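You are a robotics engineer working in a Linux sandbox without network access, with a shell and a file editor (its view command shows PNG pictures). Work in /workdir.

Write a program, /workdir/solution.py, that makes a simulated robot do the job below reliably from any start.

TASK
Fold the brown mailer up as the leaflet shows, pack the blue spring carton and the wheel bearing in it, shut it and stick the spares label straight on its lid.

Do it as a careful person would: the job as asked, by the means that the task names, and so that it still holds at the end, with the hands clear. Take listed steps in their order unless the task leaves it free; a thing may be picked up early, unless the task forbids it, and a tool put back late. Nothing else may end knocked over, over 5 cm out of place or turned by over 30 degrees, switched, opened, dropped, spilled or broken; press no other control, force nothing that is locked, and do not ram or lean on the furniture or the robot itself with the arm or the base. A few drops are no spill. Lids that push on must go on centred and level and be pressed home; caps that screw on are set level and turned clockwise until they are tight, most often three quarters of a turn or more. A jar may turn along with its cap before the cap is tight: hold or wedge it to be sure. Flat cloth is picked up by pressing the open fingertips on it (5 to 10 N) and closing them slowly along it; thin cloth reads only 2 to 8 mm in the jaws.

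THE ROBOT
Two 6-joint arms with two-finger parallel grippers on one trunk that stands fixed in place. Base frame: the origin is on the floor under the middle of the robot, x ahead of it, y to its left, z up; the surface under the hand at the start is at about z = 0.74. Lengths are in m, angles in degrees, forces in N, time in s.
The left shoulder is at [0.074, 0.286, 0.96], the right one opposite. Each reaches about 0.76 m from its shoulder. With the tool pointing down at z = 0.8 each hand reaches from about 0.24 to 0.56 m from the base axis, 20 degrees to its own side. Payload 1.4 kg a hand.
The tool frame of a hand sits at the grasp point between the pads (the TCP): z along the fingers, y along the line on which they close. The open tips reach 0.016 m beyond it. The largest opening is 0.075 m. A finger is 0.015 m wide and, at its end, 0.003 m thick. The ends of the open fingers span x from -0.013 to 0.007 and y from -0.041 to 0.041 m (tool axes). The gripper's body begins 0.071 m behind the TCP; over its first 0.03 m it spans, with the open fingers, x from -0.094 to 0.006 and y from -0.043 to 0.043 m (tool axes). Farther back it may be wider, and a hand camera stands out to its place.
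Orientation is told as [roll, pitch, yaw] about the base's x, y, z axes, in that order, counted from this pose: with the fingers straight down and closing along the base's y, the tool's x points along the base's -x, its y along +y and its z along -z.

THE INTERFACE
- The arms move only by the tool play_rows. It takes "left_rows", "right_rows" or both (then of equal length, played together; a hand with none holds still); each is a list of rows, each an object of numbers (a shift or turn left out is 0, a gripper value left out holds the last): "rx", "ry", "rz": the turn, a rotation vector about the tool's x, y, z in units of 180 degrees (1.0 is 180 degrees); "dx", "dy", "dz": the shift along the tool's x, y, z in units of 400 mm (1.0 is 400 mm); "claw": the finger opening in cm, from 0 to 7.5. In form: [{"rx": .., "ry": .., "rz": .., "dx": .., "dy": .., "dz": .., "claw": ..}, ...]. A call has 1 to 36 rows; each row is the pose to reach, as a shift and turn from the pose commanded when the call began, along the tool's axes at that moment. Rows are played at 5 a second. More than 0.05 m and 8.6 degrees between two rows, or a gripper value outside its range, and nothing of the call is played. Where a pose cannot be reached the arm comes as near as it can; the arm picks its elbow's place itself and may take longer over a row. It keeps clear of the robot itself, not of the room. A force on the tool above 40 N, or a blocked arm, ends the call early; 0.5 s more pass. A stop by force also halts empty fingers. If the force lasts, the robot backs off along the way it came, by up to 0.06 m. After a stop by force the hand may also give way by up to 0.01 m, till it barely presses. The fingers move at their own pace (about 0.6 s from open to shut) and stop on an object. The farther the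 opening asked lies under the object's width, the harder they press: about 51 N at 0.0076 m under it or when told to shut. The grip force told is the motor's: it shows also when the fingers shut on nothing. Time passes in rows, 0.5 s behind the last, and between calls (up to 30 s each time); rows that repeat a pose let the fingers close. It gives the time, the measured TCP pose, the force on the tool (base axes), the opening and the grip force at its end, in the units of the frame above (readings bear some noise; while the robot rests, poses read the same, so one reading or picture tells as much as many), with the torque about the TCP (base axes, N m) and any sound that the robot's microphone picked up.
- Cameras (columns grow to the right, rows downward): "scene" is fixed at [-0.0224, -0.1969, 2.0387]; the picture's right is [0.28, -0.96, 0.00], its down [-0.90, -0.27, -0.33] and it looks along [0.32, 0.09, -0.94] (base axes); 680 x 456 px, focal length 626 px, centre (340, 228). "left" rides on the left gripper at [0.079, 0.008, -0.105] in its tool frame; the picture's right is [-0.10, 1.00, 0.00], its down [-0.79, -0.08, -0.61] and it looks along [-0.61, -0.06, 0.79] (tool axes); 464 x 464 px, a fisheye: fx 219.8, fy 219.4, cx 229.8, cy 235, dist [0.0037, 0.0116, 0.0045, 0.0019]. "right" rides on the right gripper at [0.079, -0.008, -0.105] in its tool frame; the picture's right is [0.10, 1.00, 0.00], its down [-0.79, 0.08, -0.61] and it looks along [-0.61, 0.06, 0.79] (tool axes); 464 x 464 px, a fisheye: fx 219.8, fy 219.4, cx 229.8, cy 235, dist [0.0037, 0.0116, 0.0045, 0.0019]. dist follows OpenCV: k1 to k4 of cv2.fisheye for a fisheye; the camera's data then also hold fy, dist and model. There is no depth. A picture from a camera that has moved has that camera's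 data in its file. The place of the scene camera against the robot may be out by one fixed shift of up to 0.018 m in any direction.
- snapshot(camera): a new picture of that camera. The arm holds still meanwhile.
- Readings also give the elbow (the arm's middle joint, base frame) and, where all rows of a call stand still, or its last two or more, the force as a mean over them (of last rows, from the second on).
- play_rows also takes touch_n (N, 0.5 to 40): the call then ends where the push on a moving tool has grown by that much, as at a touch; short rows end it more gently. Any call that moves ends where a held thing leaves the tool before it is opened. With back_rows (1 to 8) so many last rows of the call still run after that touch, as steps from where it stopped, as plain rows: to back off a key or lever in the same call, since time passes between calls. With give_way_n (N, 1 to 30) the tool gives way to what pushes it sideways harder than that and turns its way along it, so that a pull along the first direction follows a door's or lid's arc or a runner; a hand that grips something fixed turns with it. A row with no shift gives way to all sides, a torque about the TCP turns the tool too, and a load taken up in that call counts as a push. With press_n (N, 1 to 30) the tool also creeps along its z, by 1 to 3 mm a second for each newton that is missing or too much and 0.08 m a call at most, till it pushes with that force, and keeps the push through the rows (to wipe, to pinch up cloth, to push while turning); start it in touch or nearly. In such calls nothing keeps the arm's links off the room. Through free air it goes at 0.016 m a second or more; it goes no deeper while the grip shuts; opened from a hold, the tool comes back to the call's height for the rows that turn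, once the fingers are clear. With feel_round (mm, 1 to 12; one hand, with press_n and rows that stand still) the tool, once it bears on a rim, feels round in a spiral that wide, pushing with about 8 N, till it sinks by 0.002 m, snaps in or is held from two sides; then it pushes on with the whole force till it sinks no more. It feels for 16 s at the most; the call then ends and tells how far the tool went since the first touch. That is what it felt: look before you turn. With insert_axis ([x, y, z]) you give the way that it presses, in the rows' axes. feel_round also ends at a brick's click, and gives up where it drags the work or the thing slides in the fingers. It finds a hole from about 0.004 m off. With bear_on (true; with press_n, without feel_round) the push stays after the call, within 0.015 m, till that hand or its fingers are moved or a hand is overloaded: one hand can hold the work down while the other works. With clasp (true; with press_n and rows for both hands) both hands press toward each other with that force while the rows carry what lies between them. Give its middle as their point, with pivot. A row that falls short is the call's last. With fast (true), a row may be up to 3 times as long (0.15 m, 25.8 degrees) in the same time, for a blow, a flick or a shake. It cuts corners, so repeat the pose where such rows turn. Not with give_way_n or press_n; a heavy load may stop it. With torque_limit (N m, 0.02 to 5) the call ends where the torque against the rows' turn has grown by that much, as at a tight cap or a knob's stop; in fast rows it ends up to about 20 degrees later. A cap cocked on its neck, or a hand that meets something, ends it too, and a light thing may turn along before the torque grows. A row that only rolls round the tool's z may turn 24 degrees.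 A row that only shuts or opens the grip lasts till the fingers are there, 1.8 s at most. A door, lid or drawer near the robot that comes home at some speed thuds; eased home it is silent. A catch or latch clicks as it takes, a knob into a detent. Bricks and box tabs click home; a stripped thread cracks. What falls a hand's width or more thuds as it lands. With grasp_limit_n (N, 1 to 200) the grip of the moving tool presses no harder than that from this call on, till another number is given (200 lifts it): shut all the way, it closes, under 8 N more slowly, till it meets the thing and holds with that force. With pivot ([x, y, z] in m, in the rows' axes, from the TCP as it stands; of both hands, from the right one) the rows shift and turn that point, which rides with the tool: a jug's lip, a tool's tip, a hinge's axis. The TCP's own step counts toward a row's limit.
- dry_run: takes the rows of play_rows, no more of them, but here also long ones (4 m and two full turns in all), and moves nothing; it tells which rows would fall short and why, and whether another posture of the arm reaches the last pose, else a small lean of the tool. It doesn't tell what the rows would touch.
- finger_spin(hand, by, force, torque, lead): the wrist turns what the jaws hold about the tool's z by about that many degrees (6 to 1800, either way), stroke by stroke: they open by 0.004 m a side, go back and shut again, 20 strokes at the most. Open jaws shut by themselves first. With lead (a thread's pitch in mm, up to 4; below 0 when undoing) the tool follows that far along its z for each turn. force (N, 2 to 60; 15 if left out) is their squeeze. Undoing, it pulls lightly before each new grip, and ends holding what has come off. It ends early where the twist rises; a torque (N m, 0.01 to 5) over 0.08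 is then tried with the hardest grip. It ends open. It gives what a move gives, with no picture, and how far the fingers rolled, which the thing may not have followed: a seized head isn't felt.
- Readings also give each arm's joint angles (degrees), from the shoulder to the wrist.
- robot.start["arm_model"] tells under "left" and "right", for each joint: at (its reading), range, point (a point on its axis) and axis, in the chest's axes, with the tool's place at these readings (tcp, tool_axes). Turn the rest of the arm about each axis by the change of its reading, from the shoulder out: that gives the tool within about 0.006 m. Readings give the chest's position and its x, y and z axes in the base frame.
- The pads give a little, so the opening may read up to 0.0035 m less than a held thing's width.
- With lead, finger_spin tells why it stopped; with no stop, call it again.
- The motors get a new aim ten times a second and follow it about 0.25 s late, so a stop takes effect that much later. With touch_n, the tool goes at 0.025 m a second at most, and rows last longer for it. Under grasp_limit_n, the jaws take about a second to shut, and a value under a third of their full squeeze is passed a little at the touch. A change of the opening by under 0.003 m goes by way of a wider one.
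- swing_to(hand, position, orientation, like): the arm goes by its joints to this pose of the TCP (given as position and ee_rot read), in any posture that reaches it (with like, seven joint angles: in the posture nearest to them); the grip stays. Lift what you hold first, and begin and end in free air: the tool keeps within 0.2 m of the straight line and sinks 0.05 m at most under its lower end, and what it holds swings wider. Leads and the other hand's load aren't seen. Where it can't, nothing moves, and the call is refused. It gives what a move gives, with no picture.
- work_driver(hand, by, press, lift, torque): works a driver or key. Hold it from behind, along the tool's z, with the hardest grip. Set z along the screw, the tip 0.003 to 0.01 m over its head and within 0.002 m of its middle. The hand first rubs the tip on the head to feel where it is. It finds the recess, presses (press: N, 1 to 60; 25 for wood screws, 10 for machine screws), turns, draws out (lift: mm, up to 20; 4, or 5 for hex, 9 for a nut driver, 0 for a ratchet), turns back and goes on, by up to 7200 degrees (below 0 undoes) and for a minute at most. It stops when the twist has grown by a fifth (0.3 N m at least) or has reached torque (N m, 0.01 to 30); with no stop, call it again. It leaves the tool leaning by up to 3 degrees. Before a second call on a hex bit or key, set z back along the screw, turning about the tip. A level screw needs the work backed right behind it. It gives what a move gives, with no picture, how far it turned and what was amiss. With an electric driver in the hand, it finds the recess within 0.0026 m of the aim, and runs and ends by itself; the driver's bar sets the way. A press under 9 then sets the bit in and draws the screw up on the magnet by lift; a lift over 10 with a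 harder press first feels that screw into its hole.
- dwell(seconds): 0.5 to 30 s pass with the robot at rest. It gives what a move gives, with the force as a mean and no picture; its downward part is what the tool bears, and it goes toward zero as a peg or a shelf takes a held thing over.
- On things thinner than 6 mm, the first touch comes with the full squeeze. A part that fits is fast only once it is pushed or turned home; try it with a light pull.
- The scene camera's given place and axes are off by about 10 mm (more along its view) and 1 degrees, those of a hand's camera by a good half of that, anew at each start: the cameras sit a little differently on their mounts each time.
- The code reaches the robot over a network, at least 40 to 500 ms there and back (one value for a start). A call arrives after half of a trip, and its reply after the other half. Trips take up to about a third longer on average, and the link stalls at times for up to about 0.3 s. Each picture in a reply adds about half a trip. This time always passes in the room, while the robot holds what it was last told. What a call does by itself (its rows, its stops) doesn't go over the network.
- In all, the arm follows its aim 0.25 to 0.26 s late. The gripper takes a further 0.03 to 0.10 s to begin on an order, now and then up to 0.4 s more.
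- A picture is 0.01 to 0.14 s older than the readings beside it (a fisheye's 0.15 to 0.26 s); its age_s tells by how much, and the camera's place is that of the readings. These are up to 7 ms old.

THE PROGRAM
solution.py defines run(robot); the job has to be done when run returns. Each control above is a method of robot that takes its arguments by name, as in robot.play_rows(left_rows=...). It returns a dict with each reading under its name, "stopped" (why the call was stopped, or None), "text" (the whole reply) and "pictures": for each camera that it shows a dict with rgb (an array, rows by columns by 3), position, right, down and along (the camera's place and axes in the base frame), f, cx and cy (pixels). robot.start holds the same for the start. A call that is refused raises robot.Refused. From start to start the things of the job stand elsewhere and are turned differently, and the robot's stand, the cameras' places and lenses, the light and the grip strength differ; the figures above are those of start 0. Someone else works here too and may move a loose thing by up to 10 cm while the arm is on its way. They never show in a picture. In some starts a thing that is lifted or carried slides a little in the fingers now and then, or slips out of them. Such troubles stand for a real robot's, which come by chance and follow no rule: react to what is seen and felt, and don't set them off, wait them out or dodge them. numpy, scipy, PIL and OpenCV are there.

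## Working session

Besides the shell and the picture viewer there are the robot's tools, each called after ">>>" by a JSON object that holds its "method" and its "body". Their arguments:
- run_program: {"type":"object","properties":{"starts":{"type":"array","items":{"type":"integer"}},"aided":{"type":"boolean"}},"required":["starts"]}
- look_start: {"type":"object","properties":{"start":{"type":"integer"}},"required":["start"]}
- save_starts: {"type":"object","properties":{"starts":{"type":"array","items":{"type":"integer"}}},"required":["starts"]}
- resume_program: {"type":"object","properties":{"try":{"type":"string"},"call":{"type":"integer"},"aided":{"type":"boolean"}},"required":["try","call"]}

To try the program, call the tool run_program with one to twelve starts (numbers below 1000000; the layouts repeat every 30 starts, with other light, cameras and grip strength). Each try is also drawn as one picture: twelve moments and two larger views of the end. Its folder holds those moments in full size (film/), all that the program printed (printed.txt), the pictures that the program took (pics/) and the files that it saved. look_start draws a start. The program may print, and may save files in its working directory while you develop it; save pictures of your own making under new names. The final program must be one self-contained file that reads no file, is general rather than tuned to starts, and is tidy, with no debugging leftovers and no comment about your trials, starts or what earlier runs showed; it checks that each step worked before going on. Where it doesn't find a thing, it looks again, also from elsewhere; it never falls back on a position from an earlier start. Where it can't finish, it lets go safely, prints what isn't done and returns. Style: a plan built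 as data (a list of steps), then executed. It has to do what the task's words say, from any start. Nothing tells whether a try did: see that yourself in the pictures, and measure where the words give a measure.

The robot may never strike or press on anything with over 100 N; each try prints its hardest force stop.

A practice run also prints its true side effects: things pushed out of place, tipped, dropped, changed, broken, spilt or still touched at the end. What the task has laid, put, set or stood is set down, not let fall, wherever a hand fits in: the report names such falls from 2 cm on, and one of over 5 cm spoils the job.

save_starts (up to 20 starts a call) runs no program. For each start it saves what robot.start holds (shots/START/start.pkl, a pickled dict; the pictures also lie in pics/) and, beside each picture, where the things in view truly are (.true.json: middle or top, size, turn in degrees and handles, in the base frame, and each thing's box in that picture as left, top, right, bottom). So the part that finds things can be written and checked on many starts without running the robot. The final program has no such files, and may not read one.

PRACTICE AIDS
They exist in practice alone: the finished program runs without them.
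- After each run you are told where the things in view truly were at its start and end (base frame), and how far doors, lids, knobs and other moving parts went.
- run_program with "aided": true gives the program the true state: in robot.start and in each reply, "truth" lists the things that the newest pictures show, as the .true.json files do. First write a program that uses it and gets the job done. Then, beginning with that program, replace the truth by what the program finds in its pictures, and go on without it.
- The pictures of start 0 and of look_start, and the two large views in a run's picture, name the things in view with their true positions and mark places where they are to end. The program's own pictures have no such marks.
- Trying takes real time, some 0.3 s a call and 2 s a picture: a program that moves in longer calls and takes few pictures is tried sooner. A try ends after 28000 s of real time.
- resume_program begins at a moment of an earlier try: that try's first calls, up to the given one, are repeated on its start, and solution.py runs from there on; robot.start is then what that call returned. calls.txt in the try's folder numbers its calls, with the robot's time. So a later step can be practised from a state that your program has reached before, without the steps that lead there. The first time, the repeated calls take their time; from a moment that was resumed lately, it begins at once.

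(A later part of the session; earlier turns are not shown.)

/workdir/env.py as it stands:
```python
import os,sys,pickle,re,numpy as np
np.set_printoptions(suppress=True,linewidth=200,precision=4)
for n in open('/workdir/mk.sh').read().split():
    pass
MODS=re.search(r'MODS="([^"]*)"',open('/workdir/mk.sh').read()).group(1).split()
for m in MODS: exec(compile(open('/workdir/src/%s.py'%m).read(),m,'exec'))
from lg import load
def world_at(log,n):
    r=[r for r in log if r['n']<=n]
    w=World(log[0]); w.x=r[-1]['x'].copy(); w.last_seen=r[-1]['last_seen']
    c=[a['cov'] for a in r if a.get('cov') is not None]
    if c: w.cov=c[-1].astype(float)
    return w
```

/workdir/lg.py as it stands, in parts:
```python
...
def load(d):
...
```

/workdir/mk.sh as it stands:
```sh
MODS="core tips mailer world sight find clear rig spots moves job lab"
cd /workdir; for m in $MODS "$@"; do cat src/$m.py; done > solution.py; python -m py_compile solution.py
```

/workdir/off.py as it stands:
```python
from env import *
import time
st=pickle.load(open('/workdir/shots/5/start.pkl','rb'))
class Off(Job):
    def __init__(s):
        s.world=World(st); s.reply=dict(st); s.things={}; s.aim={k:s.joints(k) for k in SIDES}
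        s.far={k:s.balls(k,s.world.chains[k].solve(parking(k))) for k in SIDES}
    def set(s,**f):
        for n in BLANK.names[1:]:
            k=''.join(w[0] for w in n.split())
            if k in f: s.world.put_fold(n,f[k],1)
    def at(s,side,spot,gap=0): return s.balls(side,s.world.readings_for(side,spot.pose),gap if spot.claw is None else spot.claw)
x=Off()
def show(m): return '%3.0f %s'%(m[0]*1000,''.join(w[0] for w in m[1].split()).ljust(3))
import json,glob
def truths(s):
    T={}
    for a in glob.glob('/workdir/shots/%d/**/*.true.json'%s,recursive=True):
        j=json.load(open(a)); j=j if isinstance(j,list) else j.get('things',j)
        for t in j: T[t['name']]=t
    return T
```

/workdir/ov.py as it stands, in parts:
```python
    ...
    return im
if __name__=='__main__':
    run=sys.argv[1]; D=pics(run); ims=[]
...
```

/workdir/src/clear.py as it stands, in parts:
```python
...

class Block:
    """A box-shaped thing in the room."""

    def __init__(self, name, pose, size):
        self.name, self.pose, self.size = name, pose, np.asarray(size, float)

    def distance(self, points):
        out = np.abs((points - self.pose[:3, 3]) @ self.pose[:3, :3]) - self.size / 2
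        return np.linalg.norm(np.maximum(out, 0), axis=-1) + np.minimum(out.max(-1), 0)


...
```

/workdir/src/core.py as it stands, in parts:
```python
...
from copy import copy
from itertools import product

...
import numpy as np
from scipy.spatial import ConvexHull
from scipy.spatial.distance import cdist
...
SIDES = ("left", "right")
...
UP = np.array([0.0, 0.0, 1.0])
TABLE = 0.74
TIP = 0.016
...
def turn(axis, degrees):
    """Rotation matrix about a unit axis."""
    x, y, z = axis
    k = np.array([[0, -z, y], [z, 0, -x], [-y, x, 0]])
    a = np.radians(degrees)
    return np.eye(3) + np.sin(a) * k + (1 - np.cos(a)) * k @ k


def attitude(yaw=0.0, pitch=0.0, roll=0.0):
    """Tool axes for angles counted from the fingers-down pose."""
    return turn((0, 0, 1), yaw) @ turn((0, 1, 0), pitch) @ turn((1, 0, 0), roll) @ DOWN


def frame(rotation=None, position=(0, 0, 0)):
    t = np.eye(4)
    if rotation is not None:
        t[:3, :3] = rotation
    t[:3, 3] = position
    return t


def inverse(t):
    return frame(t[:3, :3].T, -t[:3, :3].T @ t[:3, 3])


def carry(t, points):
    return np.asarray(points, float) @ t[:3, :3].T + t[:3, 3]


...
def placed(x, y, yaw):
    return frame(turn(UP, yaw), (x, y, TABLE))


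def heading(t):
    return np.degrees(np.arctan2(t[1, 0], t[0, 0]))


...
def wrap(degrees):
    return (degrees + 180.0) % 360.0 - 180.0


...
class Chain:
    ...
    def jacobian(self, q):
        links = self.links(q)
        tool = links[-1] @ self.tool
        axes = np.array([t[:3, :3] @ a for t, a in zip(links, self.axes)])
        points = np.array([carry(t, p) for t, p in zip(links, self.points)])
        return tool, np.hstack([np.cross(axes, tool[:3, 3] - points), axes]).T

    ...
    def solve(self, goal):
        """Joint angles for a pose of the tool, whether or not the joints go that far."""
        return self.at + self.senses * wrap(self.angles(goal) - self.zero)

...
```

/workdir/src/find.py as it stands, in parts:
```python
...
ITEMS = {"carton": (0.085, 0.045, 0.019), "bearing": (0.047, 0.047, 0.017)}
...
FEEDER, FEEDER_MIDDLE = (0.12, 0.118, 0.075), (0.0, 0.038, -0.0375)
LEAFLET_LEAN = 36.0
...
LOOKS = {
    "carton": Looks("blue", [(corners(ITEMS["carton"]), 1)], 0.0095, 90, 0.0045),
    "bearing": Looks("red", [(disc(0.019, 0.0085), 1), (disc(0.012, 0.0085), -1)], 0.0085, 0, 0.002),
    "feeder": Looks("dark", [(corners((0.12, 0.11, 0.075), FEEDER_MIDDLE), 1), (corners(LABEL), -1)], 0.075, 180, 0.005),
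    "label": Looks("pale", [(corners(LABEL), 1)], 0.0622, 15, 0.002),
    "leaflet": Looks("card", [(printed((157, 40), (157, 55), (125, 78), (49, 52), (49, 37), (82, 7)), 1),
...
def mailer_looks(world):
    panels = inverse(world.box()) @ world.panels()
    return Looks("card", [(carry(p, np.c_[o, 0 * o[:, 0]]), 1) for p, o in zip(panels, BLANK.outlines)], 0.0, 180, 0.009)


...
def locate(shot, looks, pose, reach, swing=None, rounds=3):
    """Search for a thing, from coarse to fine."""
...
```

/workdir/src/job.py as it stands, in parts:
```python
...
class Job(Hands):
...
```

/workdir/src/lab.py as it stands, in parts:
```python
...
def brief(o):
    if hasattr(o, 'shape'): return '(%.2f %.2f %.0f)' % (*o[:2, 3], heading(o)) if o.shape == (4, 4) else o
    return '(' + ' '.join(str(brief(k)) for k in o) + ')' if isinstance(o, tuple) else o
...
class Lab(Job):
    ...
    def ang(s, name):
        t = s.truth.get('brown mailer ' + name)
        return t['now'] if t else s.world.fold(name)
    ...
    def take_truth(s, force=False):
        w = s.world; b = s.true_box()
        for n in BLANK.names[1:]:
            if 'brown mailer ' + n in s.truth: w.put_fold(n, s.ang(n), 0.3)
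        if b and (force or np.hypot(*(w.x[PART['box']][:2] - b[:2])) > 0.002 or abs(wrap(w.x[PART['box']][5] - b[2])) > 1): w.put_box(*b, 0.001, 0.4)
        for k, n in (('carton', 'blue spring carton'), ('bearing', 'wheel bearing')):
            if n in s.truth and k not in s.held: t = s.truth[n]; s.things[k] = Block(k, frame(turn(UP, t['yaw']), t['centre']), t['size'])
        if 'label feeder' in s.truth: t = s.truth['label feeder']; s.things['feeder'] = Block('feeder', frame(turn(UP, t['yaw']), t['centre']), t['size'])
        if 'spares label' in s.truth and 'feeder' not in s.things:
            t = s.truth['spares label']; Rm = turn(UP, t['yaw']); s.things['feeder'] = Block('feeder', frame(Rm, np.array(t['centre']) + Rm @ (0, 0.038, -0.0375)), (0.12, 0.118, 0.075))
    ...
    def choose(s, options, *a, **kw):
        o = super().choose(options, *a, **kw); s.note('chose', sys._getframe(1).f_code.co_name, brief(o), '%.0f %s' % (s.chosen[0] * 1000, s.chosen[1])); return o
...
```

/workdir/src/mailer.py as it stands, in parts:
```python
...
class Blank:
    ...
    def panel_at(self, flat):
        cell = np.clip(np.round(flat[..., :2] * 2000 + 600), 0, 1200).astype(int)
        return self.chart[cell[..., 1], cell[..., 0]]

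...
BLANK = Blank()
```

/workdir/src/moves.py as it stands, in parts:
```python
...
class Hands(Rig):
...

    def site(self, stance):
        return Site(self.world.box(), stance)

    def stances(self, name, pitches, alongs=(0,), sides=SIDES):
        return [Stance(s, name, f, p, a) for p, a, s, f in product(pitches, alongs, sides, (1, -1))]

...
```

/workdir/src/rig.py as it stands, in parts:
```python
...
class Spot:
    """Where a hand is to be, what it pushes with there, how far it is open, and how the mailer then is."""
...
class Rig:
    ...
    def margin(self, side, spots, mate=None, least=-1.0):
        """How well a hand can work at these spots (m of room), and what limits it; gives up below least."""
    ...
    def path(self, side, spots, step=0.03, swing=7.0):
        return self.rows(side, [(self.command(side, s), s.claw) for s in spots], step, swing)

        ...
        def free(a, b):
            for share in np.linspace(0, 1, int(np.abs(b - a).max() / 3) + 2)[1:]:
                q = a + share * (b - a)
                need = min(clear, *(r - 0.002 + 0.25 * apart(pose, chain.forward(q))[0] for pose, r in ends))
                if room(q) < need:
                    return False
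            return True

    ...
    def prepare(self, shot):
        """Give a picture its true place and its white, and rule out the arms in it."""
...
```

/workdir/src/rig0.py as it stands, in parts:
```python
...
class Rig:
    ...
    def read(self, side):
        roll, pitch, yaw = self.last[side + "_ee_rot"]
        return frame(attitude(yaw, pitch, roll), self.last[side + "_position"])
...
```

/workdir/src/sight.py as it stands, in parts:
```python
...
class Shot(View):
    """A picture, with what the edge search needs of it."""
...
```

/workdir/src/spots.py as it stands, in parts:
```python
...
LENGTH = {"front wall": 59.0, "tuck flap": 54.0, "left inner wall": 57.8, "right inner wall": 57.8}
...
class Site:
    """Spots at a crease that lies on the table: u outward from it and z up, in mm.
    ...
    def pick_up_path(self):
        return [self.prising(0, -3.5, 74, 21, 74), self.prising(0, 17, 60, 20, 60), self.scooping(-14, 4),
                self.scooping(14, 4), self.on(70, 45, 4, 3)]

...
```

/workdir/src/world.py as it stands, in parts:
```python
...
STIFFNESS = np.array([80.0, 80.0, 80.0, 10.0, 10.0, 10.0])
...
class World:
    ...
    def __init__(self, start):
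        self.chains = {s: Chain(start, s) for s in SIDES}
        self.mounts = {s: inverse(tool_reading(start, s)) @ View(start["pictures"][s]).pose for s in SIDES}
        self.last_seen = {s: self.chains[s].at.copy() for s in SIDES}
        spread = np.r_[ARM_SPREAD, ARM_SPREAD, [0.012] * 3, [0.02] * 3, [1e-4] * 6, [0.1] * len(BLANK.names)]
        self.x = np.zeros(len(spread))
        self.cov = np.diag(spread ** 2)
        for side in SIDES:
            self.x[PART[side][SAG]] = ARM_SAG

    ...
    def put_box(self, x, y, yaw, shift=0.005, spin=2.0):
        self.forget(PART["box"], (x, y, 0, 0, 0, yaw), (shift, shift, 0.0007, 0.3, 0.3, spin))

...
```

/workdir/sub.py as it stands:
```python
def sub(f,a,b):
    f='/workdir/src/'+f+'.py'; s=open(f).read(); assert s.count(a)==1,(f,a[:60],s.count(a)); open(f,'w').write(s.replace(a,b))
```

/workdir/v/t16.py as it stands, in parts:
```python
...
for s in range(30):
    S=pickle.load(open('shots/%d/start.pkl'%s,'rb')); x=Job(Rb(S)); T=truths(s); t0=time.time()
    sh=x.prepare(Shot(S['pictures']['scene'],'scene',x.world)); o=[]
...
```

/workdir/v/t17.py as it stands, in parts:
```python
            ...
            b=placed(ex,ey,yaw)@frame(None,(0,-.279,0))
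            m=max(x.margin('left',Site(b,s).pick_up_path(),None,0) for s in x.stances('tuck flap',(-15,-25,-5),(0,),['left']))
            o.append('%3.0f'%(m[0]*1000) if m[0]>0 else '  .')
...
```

```bash
cd /workdir && cat > src/push.py <<'E'


# ------------------------------------------------ pushing the flat blank into place

BALANCE, FRICTION_RADIUS = np.array([0.0, 0.049, 0.0]), 0.14
STROKE = np.arange(0.0, 0.201, 0.02)
SLIDE_PRESS = 2.3


def planar(points):
    return points[..., 0] + 1j * points[..., 1]


def spatial(points, height=TABLE):
    return np.stack([points.real, points.imag, np.full(np.shape(points), height)], -1)


def push_points():
    """Points on the blank's free edges with room for a fingertip, each with its inward direction."""
    for outline in BLANK.outlines:
        ends = planar(outline)
        for a, b in zip(ends, np.roll(ends, -1)):
            way, count = (b - a) / abs(b - a), int(abs(b - a) / 0.03 + 0.2)
            for point, inward in product(a + (b - a) * (np.arange(count) + 0.5) / max(count, 1), (1j * way, -1j * way)):
                before = point - inward * np.add.outer((0.003, 0.012, 0.024), (-0.009j, 0.009j))
                if (BLANK.panel_at(spatial(before)) < 0).all():
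                    yield point - planar(BALANCE), inward


class Stroke:
    """A fingertip's path along with the blank's motion, all from the blank's point of balance and in its axes."""

    def __init__(self, point, inward, slant):
        force = inward * np.exp(1j * np.radians(slant))
        spin = (point.conjugate() * force).imag / FRICTION_RADIUS ** 2 + 1e-4
        pole = 1j * force / spin
        self.turns = spin / abs(force + 1j * spin * point) * STROKE
        self.shifts = pole * (1 - np.exp(1j * self.turns))
        self.tips = pole + (point - pole) * np.exp(1j * self.turns)
        self.ways, self.inward = np.gradient(self.tips), inward

    def after(self, box, count):
        middle = frame(None, BALANCE)
        return box @ middle @ frame(turn(UP, np.degrees(self.turns[count])), spatial(self.shifts[count], 0)) @ inverse(middle)

    def spots(self, box, axes, count):
        """Down behind the edge, along the table and up again."""
        tips = np.r_[self.tips[0] - 0.015 * self.inward, self.tips[:count + 1]] - 0.004 * self.inward
        tips = carry(box, BALANCE + spatial(tips, 0))
        ways = np.diff(tips, axis=0) / np.linalg.norm(np.diff(tips, axis=0), axis=1, keepdims=True)
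        back = tips[-1] - 0.006 * ways[-1]
        return [sliding(axes, tips[0] + 0.018 * UP), sliding(axes, tips[0]), sliding(axes, tips[0], 0 * UP),
                *(sliding(axes, tip, way) for tip, way in zip(tips[1:], ways)),
                sliding(axes, back), sliding(axes, back + 0.04 * UP)]


def sliding(axes, tip, way=None):
    """The shut fingertips at a place; if given a way, sliding lightly along the table."""
    point = np.array([0.003, 0, TIP])
    return Spot(frame(axes, tip - axes @ point), point, 0 * UP if way is None else SLIDE_PRESS * (way - UP), 0, touch=())


def trails(chain, spot, ways):
    """Whether friction lifts the fingertip rather than digs it in, for each of these ways."""
    jac = chain.jacobian(chain.solve(spot.pose))[1]
    jac = jac[:3] + np.cross(jac[3:].T, spot.pose[:3, :3] @ spot.point).T
    give = jac / STIFFNESS @ jac.T
    return give[2, 2] - ways @ give[2] > 0.0025


def push_attitudes(chain, tip, yaws=(0,)):
    bearing = np.degrees(np.angle(planar(tip - chain.points[0])))
    return [attitude(bearing + yaw, pitch, roll) for yaw in yaws for roll in (0, 18, -18) for pitch in (-12, -35, 8)]


class Grid:
    """Values at evenly spaced points of the table's plane, in layers."""

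    def __init__(self, low, high, step, layers):
        self.low, self.step = low, step
        self.points = np.add.outer(np.arange(low.real, high.real, step), 1j * np.arange(low.imag, high.imag, step))
        self.values = np.zeros((layers, *self.points.shape), "f4")

    def coordinates(self, angles, points):
        cells = (points - self.low) / self.step
        return np.broadcast_arrays(angles / (2 * np.pi) % 1 * len(self.values), cells.real, cells.imag)

    def index(self, angles, points):
        return np.ravel_multi_index([np.rint(c).astype(int) for c in self.coordinates(angles, points)], self.values.shape,
                                    ("wrap", "clip", "clip"))

    def at(self, angles, points):
        return self.values.ravel()[self.index(angles, points)]


class PushPlan:
    """For each place of the flat blank, how many pushes it is from one where the left hand can pick up the tuck flap."""

    def __init__(self, rig):
        self.rig = rig
        self.strokes = [Stroke(*edge, slant) for edge in push_points() for slant in (-11, 11)]
        self.rim = planar(BLANK.points[BLANK.neighbour < 0][::5] - BALANCE)
        self.free = Grid(-0.6j, 0.95 + 0.7j, 0.005, 1)
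        points = spatial(self.free.points)
        self.free.values[0] = np.min([points[..., 0] - 0.09, *(b.distance(points) for b in rig.things.values())], 0)
        self.reach = {side: self.reach_map(side) for side in SIDES}
        self.cost = Grid(0.22 - 0.24j, 0.64 + 0.34j, 0.02, 36)
        angles, places = np.broadcast_arrays(np.radians(np.arange(0, 360, 10))[:, None, None], self.cost.points)
        room = self.room(angles, places).ravel()
        goal = self.goals(angles, places, room.reshape(places.shape) > 0.01)
        prices, ends = [], []
        for stroke in self.strokes:
            turned, moved, reached = self.follow(stroke, angles[..., None], places[..., None])
            index = self.cost.index(turned, moved)
            prices.append(self.price(room[index], reached[0] | reached[1])[..., 2::2].astype("f4"))
            ends.append(index[..., 2::2].astype("i4"))
        prices, ends = np.concatenate(prices, -1), np.concatenate(ends, -1)
        values = np.where(goal, 0, 40.0)
        for _ in range(14):
            self.cost.values[:] = np.minimum(gaussian_filter(values, 0.6, mode=("wrap", "nearest", "nearest")), values + 1.2)
            values = np.where(goal, 0, np.minimum(40, (prices + self.cost.values.ravel()[ends]).min(-1)))

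    def reach_map(self, side):
        """Where, and in which of eight directions, a hand can slide its fingertips."""
        grid, chain = Grid(0.16 - 0.56j, 0.8 + 0.6j, 0.04, 8), self.rig.world.chains[side]
        ways = spatial(np.exp(2j * np.pi * np.arange(8) / 8), 0)
        for cell in np.argwhere(self.rig.on_table(spatial(grid.points)) > 0):
            tip, good = spatial(grid.points[tuple(cell)]), grid.values[(slice(None), *cell)]
            for axes in push_attitudes(chain, tip):
                spot = sliding(axes, tip)
                if not good.all() and self.rig.margin(side, [spot], None, 0.008)[0] > 0.008:
                    good[trails(chain, spot, ways)] = 1
        return grid

    def room(self, angles, places):
        """How far the blank is from the other things, or from tipping off the table."""
        rims = places[..., None] + np.exp(1j * angles[..., None]) * self.rim
        return np.minimum(self.free.at(0, rims).min(-1), self.rig.on_table(spatial(places)) - 0.035)

    def goals(self, angles, places, free):
        yaws = np.rint(wrap(np.degrees(angles)))
        edges = np.round((places + 0.23j * np.exp(1j * angles)) / 0.03) * 0.03

        @cache
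        def good(edge, yaw):
            box = placed(edge.real, edge.imag, yaw) @ frame(None, (0, -0.279, 0))
            return self.rig.pick_up_way(box, "tuck flap", ("left",), 0.016, 0.016) is not None

        goal = free & (np.abs(yaws + 5) < 30) & (edges.imag > 0.14) & (edges.real > 0.33)
        goal[goal] = [good(*state) for state in zip(edges[goal], yaws[goal])]
        return goal

    def follow(self, stroke, angle, place):
        """The blank's turns and places along a stroke, and how far each hand can go with it."""
        axes = np.exp(1j * angle)
        reached = [np.minimum.accumulate(self.reach[side].at(angle + np.angle(stroke.ways), place + axes * stroke.tips) > 0, -1)
                   for side in SIDES]
        return angle + stroke.turns, place + axes * stroke.shifts, reached

    @staticmethod
    def price(room, reached):
        """What a stroke costs up to each of its points, from the room along it."""
        least = np.minimum.accumulate(room, -1)
        allowed = reached & (least >= np.minimum(0.005, room[..., :1] - 0.004))
        return np.where(allowed, 0.7 + 2.5 * STROKE + 40 * np.clip(np.minimum(0.03, room[..., :1]) - least, 0, None), 99)

    def options(self, box):
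        """The pushes that can be made from here, the best first: cost, hand, stroke and its last point."""
        angle, place, out = np.radians(heading(box)), planar(carry(box, BALANCE)), []
        for stroke in self.strokes:
            turned, moved, reached = self.follow(stroke, angle, place)
            left = map_coordinates(self.cost.values, self.cost.coordinates(turned, moved), order=1, mode="grid-wrap")
            for side, reach in zip(SIDES, reached):
                costs = self.price(self.room(turned, moved), True) + left + 0.7 * ~reach
                out += [(costs[k], side, stroke, k) for k in range(1, len(STROKE)) if costs[k] < 35]
        return sorted(out, key=lambda option: option[0])
E
python - <<'E'
from sub import sub
sub('core','from itertools','from functools import cache\nfrom itertools')
sub('core','from scipy.spatial import','from scipy.ndimage import gaussian_filter, map_coordinates\nfrom scipy.spatial import')
s=open('src/clear.py').read()
s=s[:s.index('class Block')]+'''SHAPES = {**{name: (size, frame()) for name, size in ITEMS.items()},
          "feeder": (FEEDER, frame(None, FEEDER_MIDDLE)),
          "leaflet": ((0.02, 0.44, 0.3), frame(turn((0, 1, 0), LEAFLET_LEAN)) @ frame(None, (0, 0, 0.15))),
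          "beam": ((0.316, 1.6, 0.085), frame())}


class Block:
    """A box-shaped thing in the room."""

    def __init__(self, name, pose):
        size, offset = SHAPES[name]
        self.name, self.pose, self.body, self.size = name, pose, pose @ offset, np.array(size)

    def distance(self, points):
        out = np.abs((points - self.body[:3, 3]) @ self.body[:3, :3]) - self.size / 2
        return np.linalg.norm(np.maximum(out, 0), axis=-1) + np.minimum(out.max(-1), 0)


BEAM = Block("beam", frame(None, (0.0, 0.0, 0.8225)))


def trunk_distance(points):
    return np.minimum(BEAM.distance(points), points[:, 0] - 0.09)
'''
open('src/clear.py','w').write(s)
sub('moves','''    def site(self, stance):''','''    def on_table(self, points):
        """How far points lie inside the table's near edge."""
        return carry(inverse(self.table), points)[..., 0]

    def pick_up_way(self, box, name, sides, enough=0.025, least=0.002):
        """The stance in which a hand can pick up a flat flap, if there is one."""
        def judge(stance, least):
            spots = Site(box, stance).pick_up_path()
            tip = Site(box, stance).spot(LENGTH[name] + 6, 0).pose[:3, 3]
            return min(self.margin(stance.side, spots, None, least), (2 * self.on_table(tip), "table's edge"))

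        alongs = (35, -35, 60, -60) if name == "front wall" else (0,)
        return self.choose(self.stances(name, (-15, -25, -5), alongs, sides), judge, enough, least)

    def site(self, stance):''')
E
sed -i 's/spots moves/spots push moves/' mk.sh
cat > v/t19.py <<'E'
import sys; sys.path.insert(0,'/workdir')
from off import *
class Rb:
    def __init__(s,st): s.start=st
def setup(s):
    S=pickle.load(open('shots/%d/start.pkl'%s,'rb')); x=Job(Rb(S)); T=truths(s)
    sh=x.prepare(Shot(S['pictures']['scene'],'scene',x.world)); m=T['brown mailer']
    d=frame(None,(*(m['centre'][:2]-locate(sh,mailer_looks(x.world),placed(.42,0,0),(.2,.3),rounds=2).pose[:2,3]),0))
    x.world.put_box(*m['centre'][:2],m['yaw'])
    lf=d@locate(sh,LOOKS['leaflet'],placed(.72,.05,0),(.2,.35),rounds=2).pose
    if s==0: lf=placed(.625,-.14,0)
    if s==6: lf=placed(.63,-.04,-6)
    x.things['leaflet']=Block('leaflet',lf); x.table=d@locate(sh,LOOKS['table'],placed(.25,0,0),(.17,0),0,rounds=1).pose
    t=T['spares label']; x.things['feeder']=Block('feeder',frame(turn(UP,t['yaw']),t['centre']))
    x.truth=T; return x
if __name__=='__main__':
  print(len(list(push_points())))
  for s in map(int,sys.argv[1:]):
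    x=setup(s); t0=time.time(); P=PushPlan(x); t1=time.time()-t0; box=x.world.box(); o=[]
    for k in range(12):
        if x.pick_up_way(box,'tuck flap',('left',),.012,.012) is not None and abs(heading(box)+5)<35: break
        opts=P.options(box)
        if not opts: o.append('STUCK'); break
        c,side,st,n=opts[0]; box=st.after(box,n); o.append('%s%d:%.1f(%.2f %.2f %.0f)'%(side[0],n*2,c,*box[:2,3],heading(box)))
    b=x.world.box(); print(s,'%.0fs'%t1,'goal',(P.cost.values<.6).sum(),'(%.2f %.2f %.0f)'%(*b[:2,3],heading(b)),*o)
E
python v/t19.py 0 2 21 28
```

```text
36
0 13s goal 174 (0.32 -0.15 -98) r20:2.8(0.33 -0.12 -60) r20:1.3(0.34 -0.06 -20)
2 14s goal 415 (0.48 -0.14 -109) l20:3.4(0.41 -0.16 -69) r20:2.2(0.39 -0.10 -30) l8:1.0(0.39 -0.07 -14)
21 13s goal 458 (0.48 0.01 85) r20:2.6(0.41 -0.01 49) r18:1.7(0.45 -0.12 20)
28 11s goal 355 (0.47 0.16 -90) l20:2.6(0.41 0.12 -50) l20:1.4(0.38 -0.01 -18)
```

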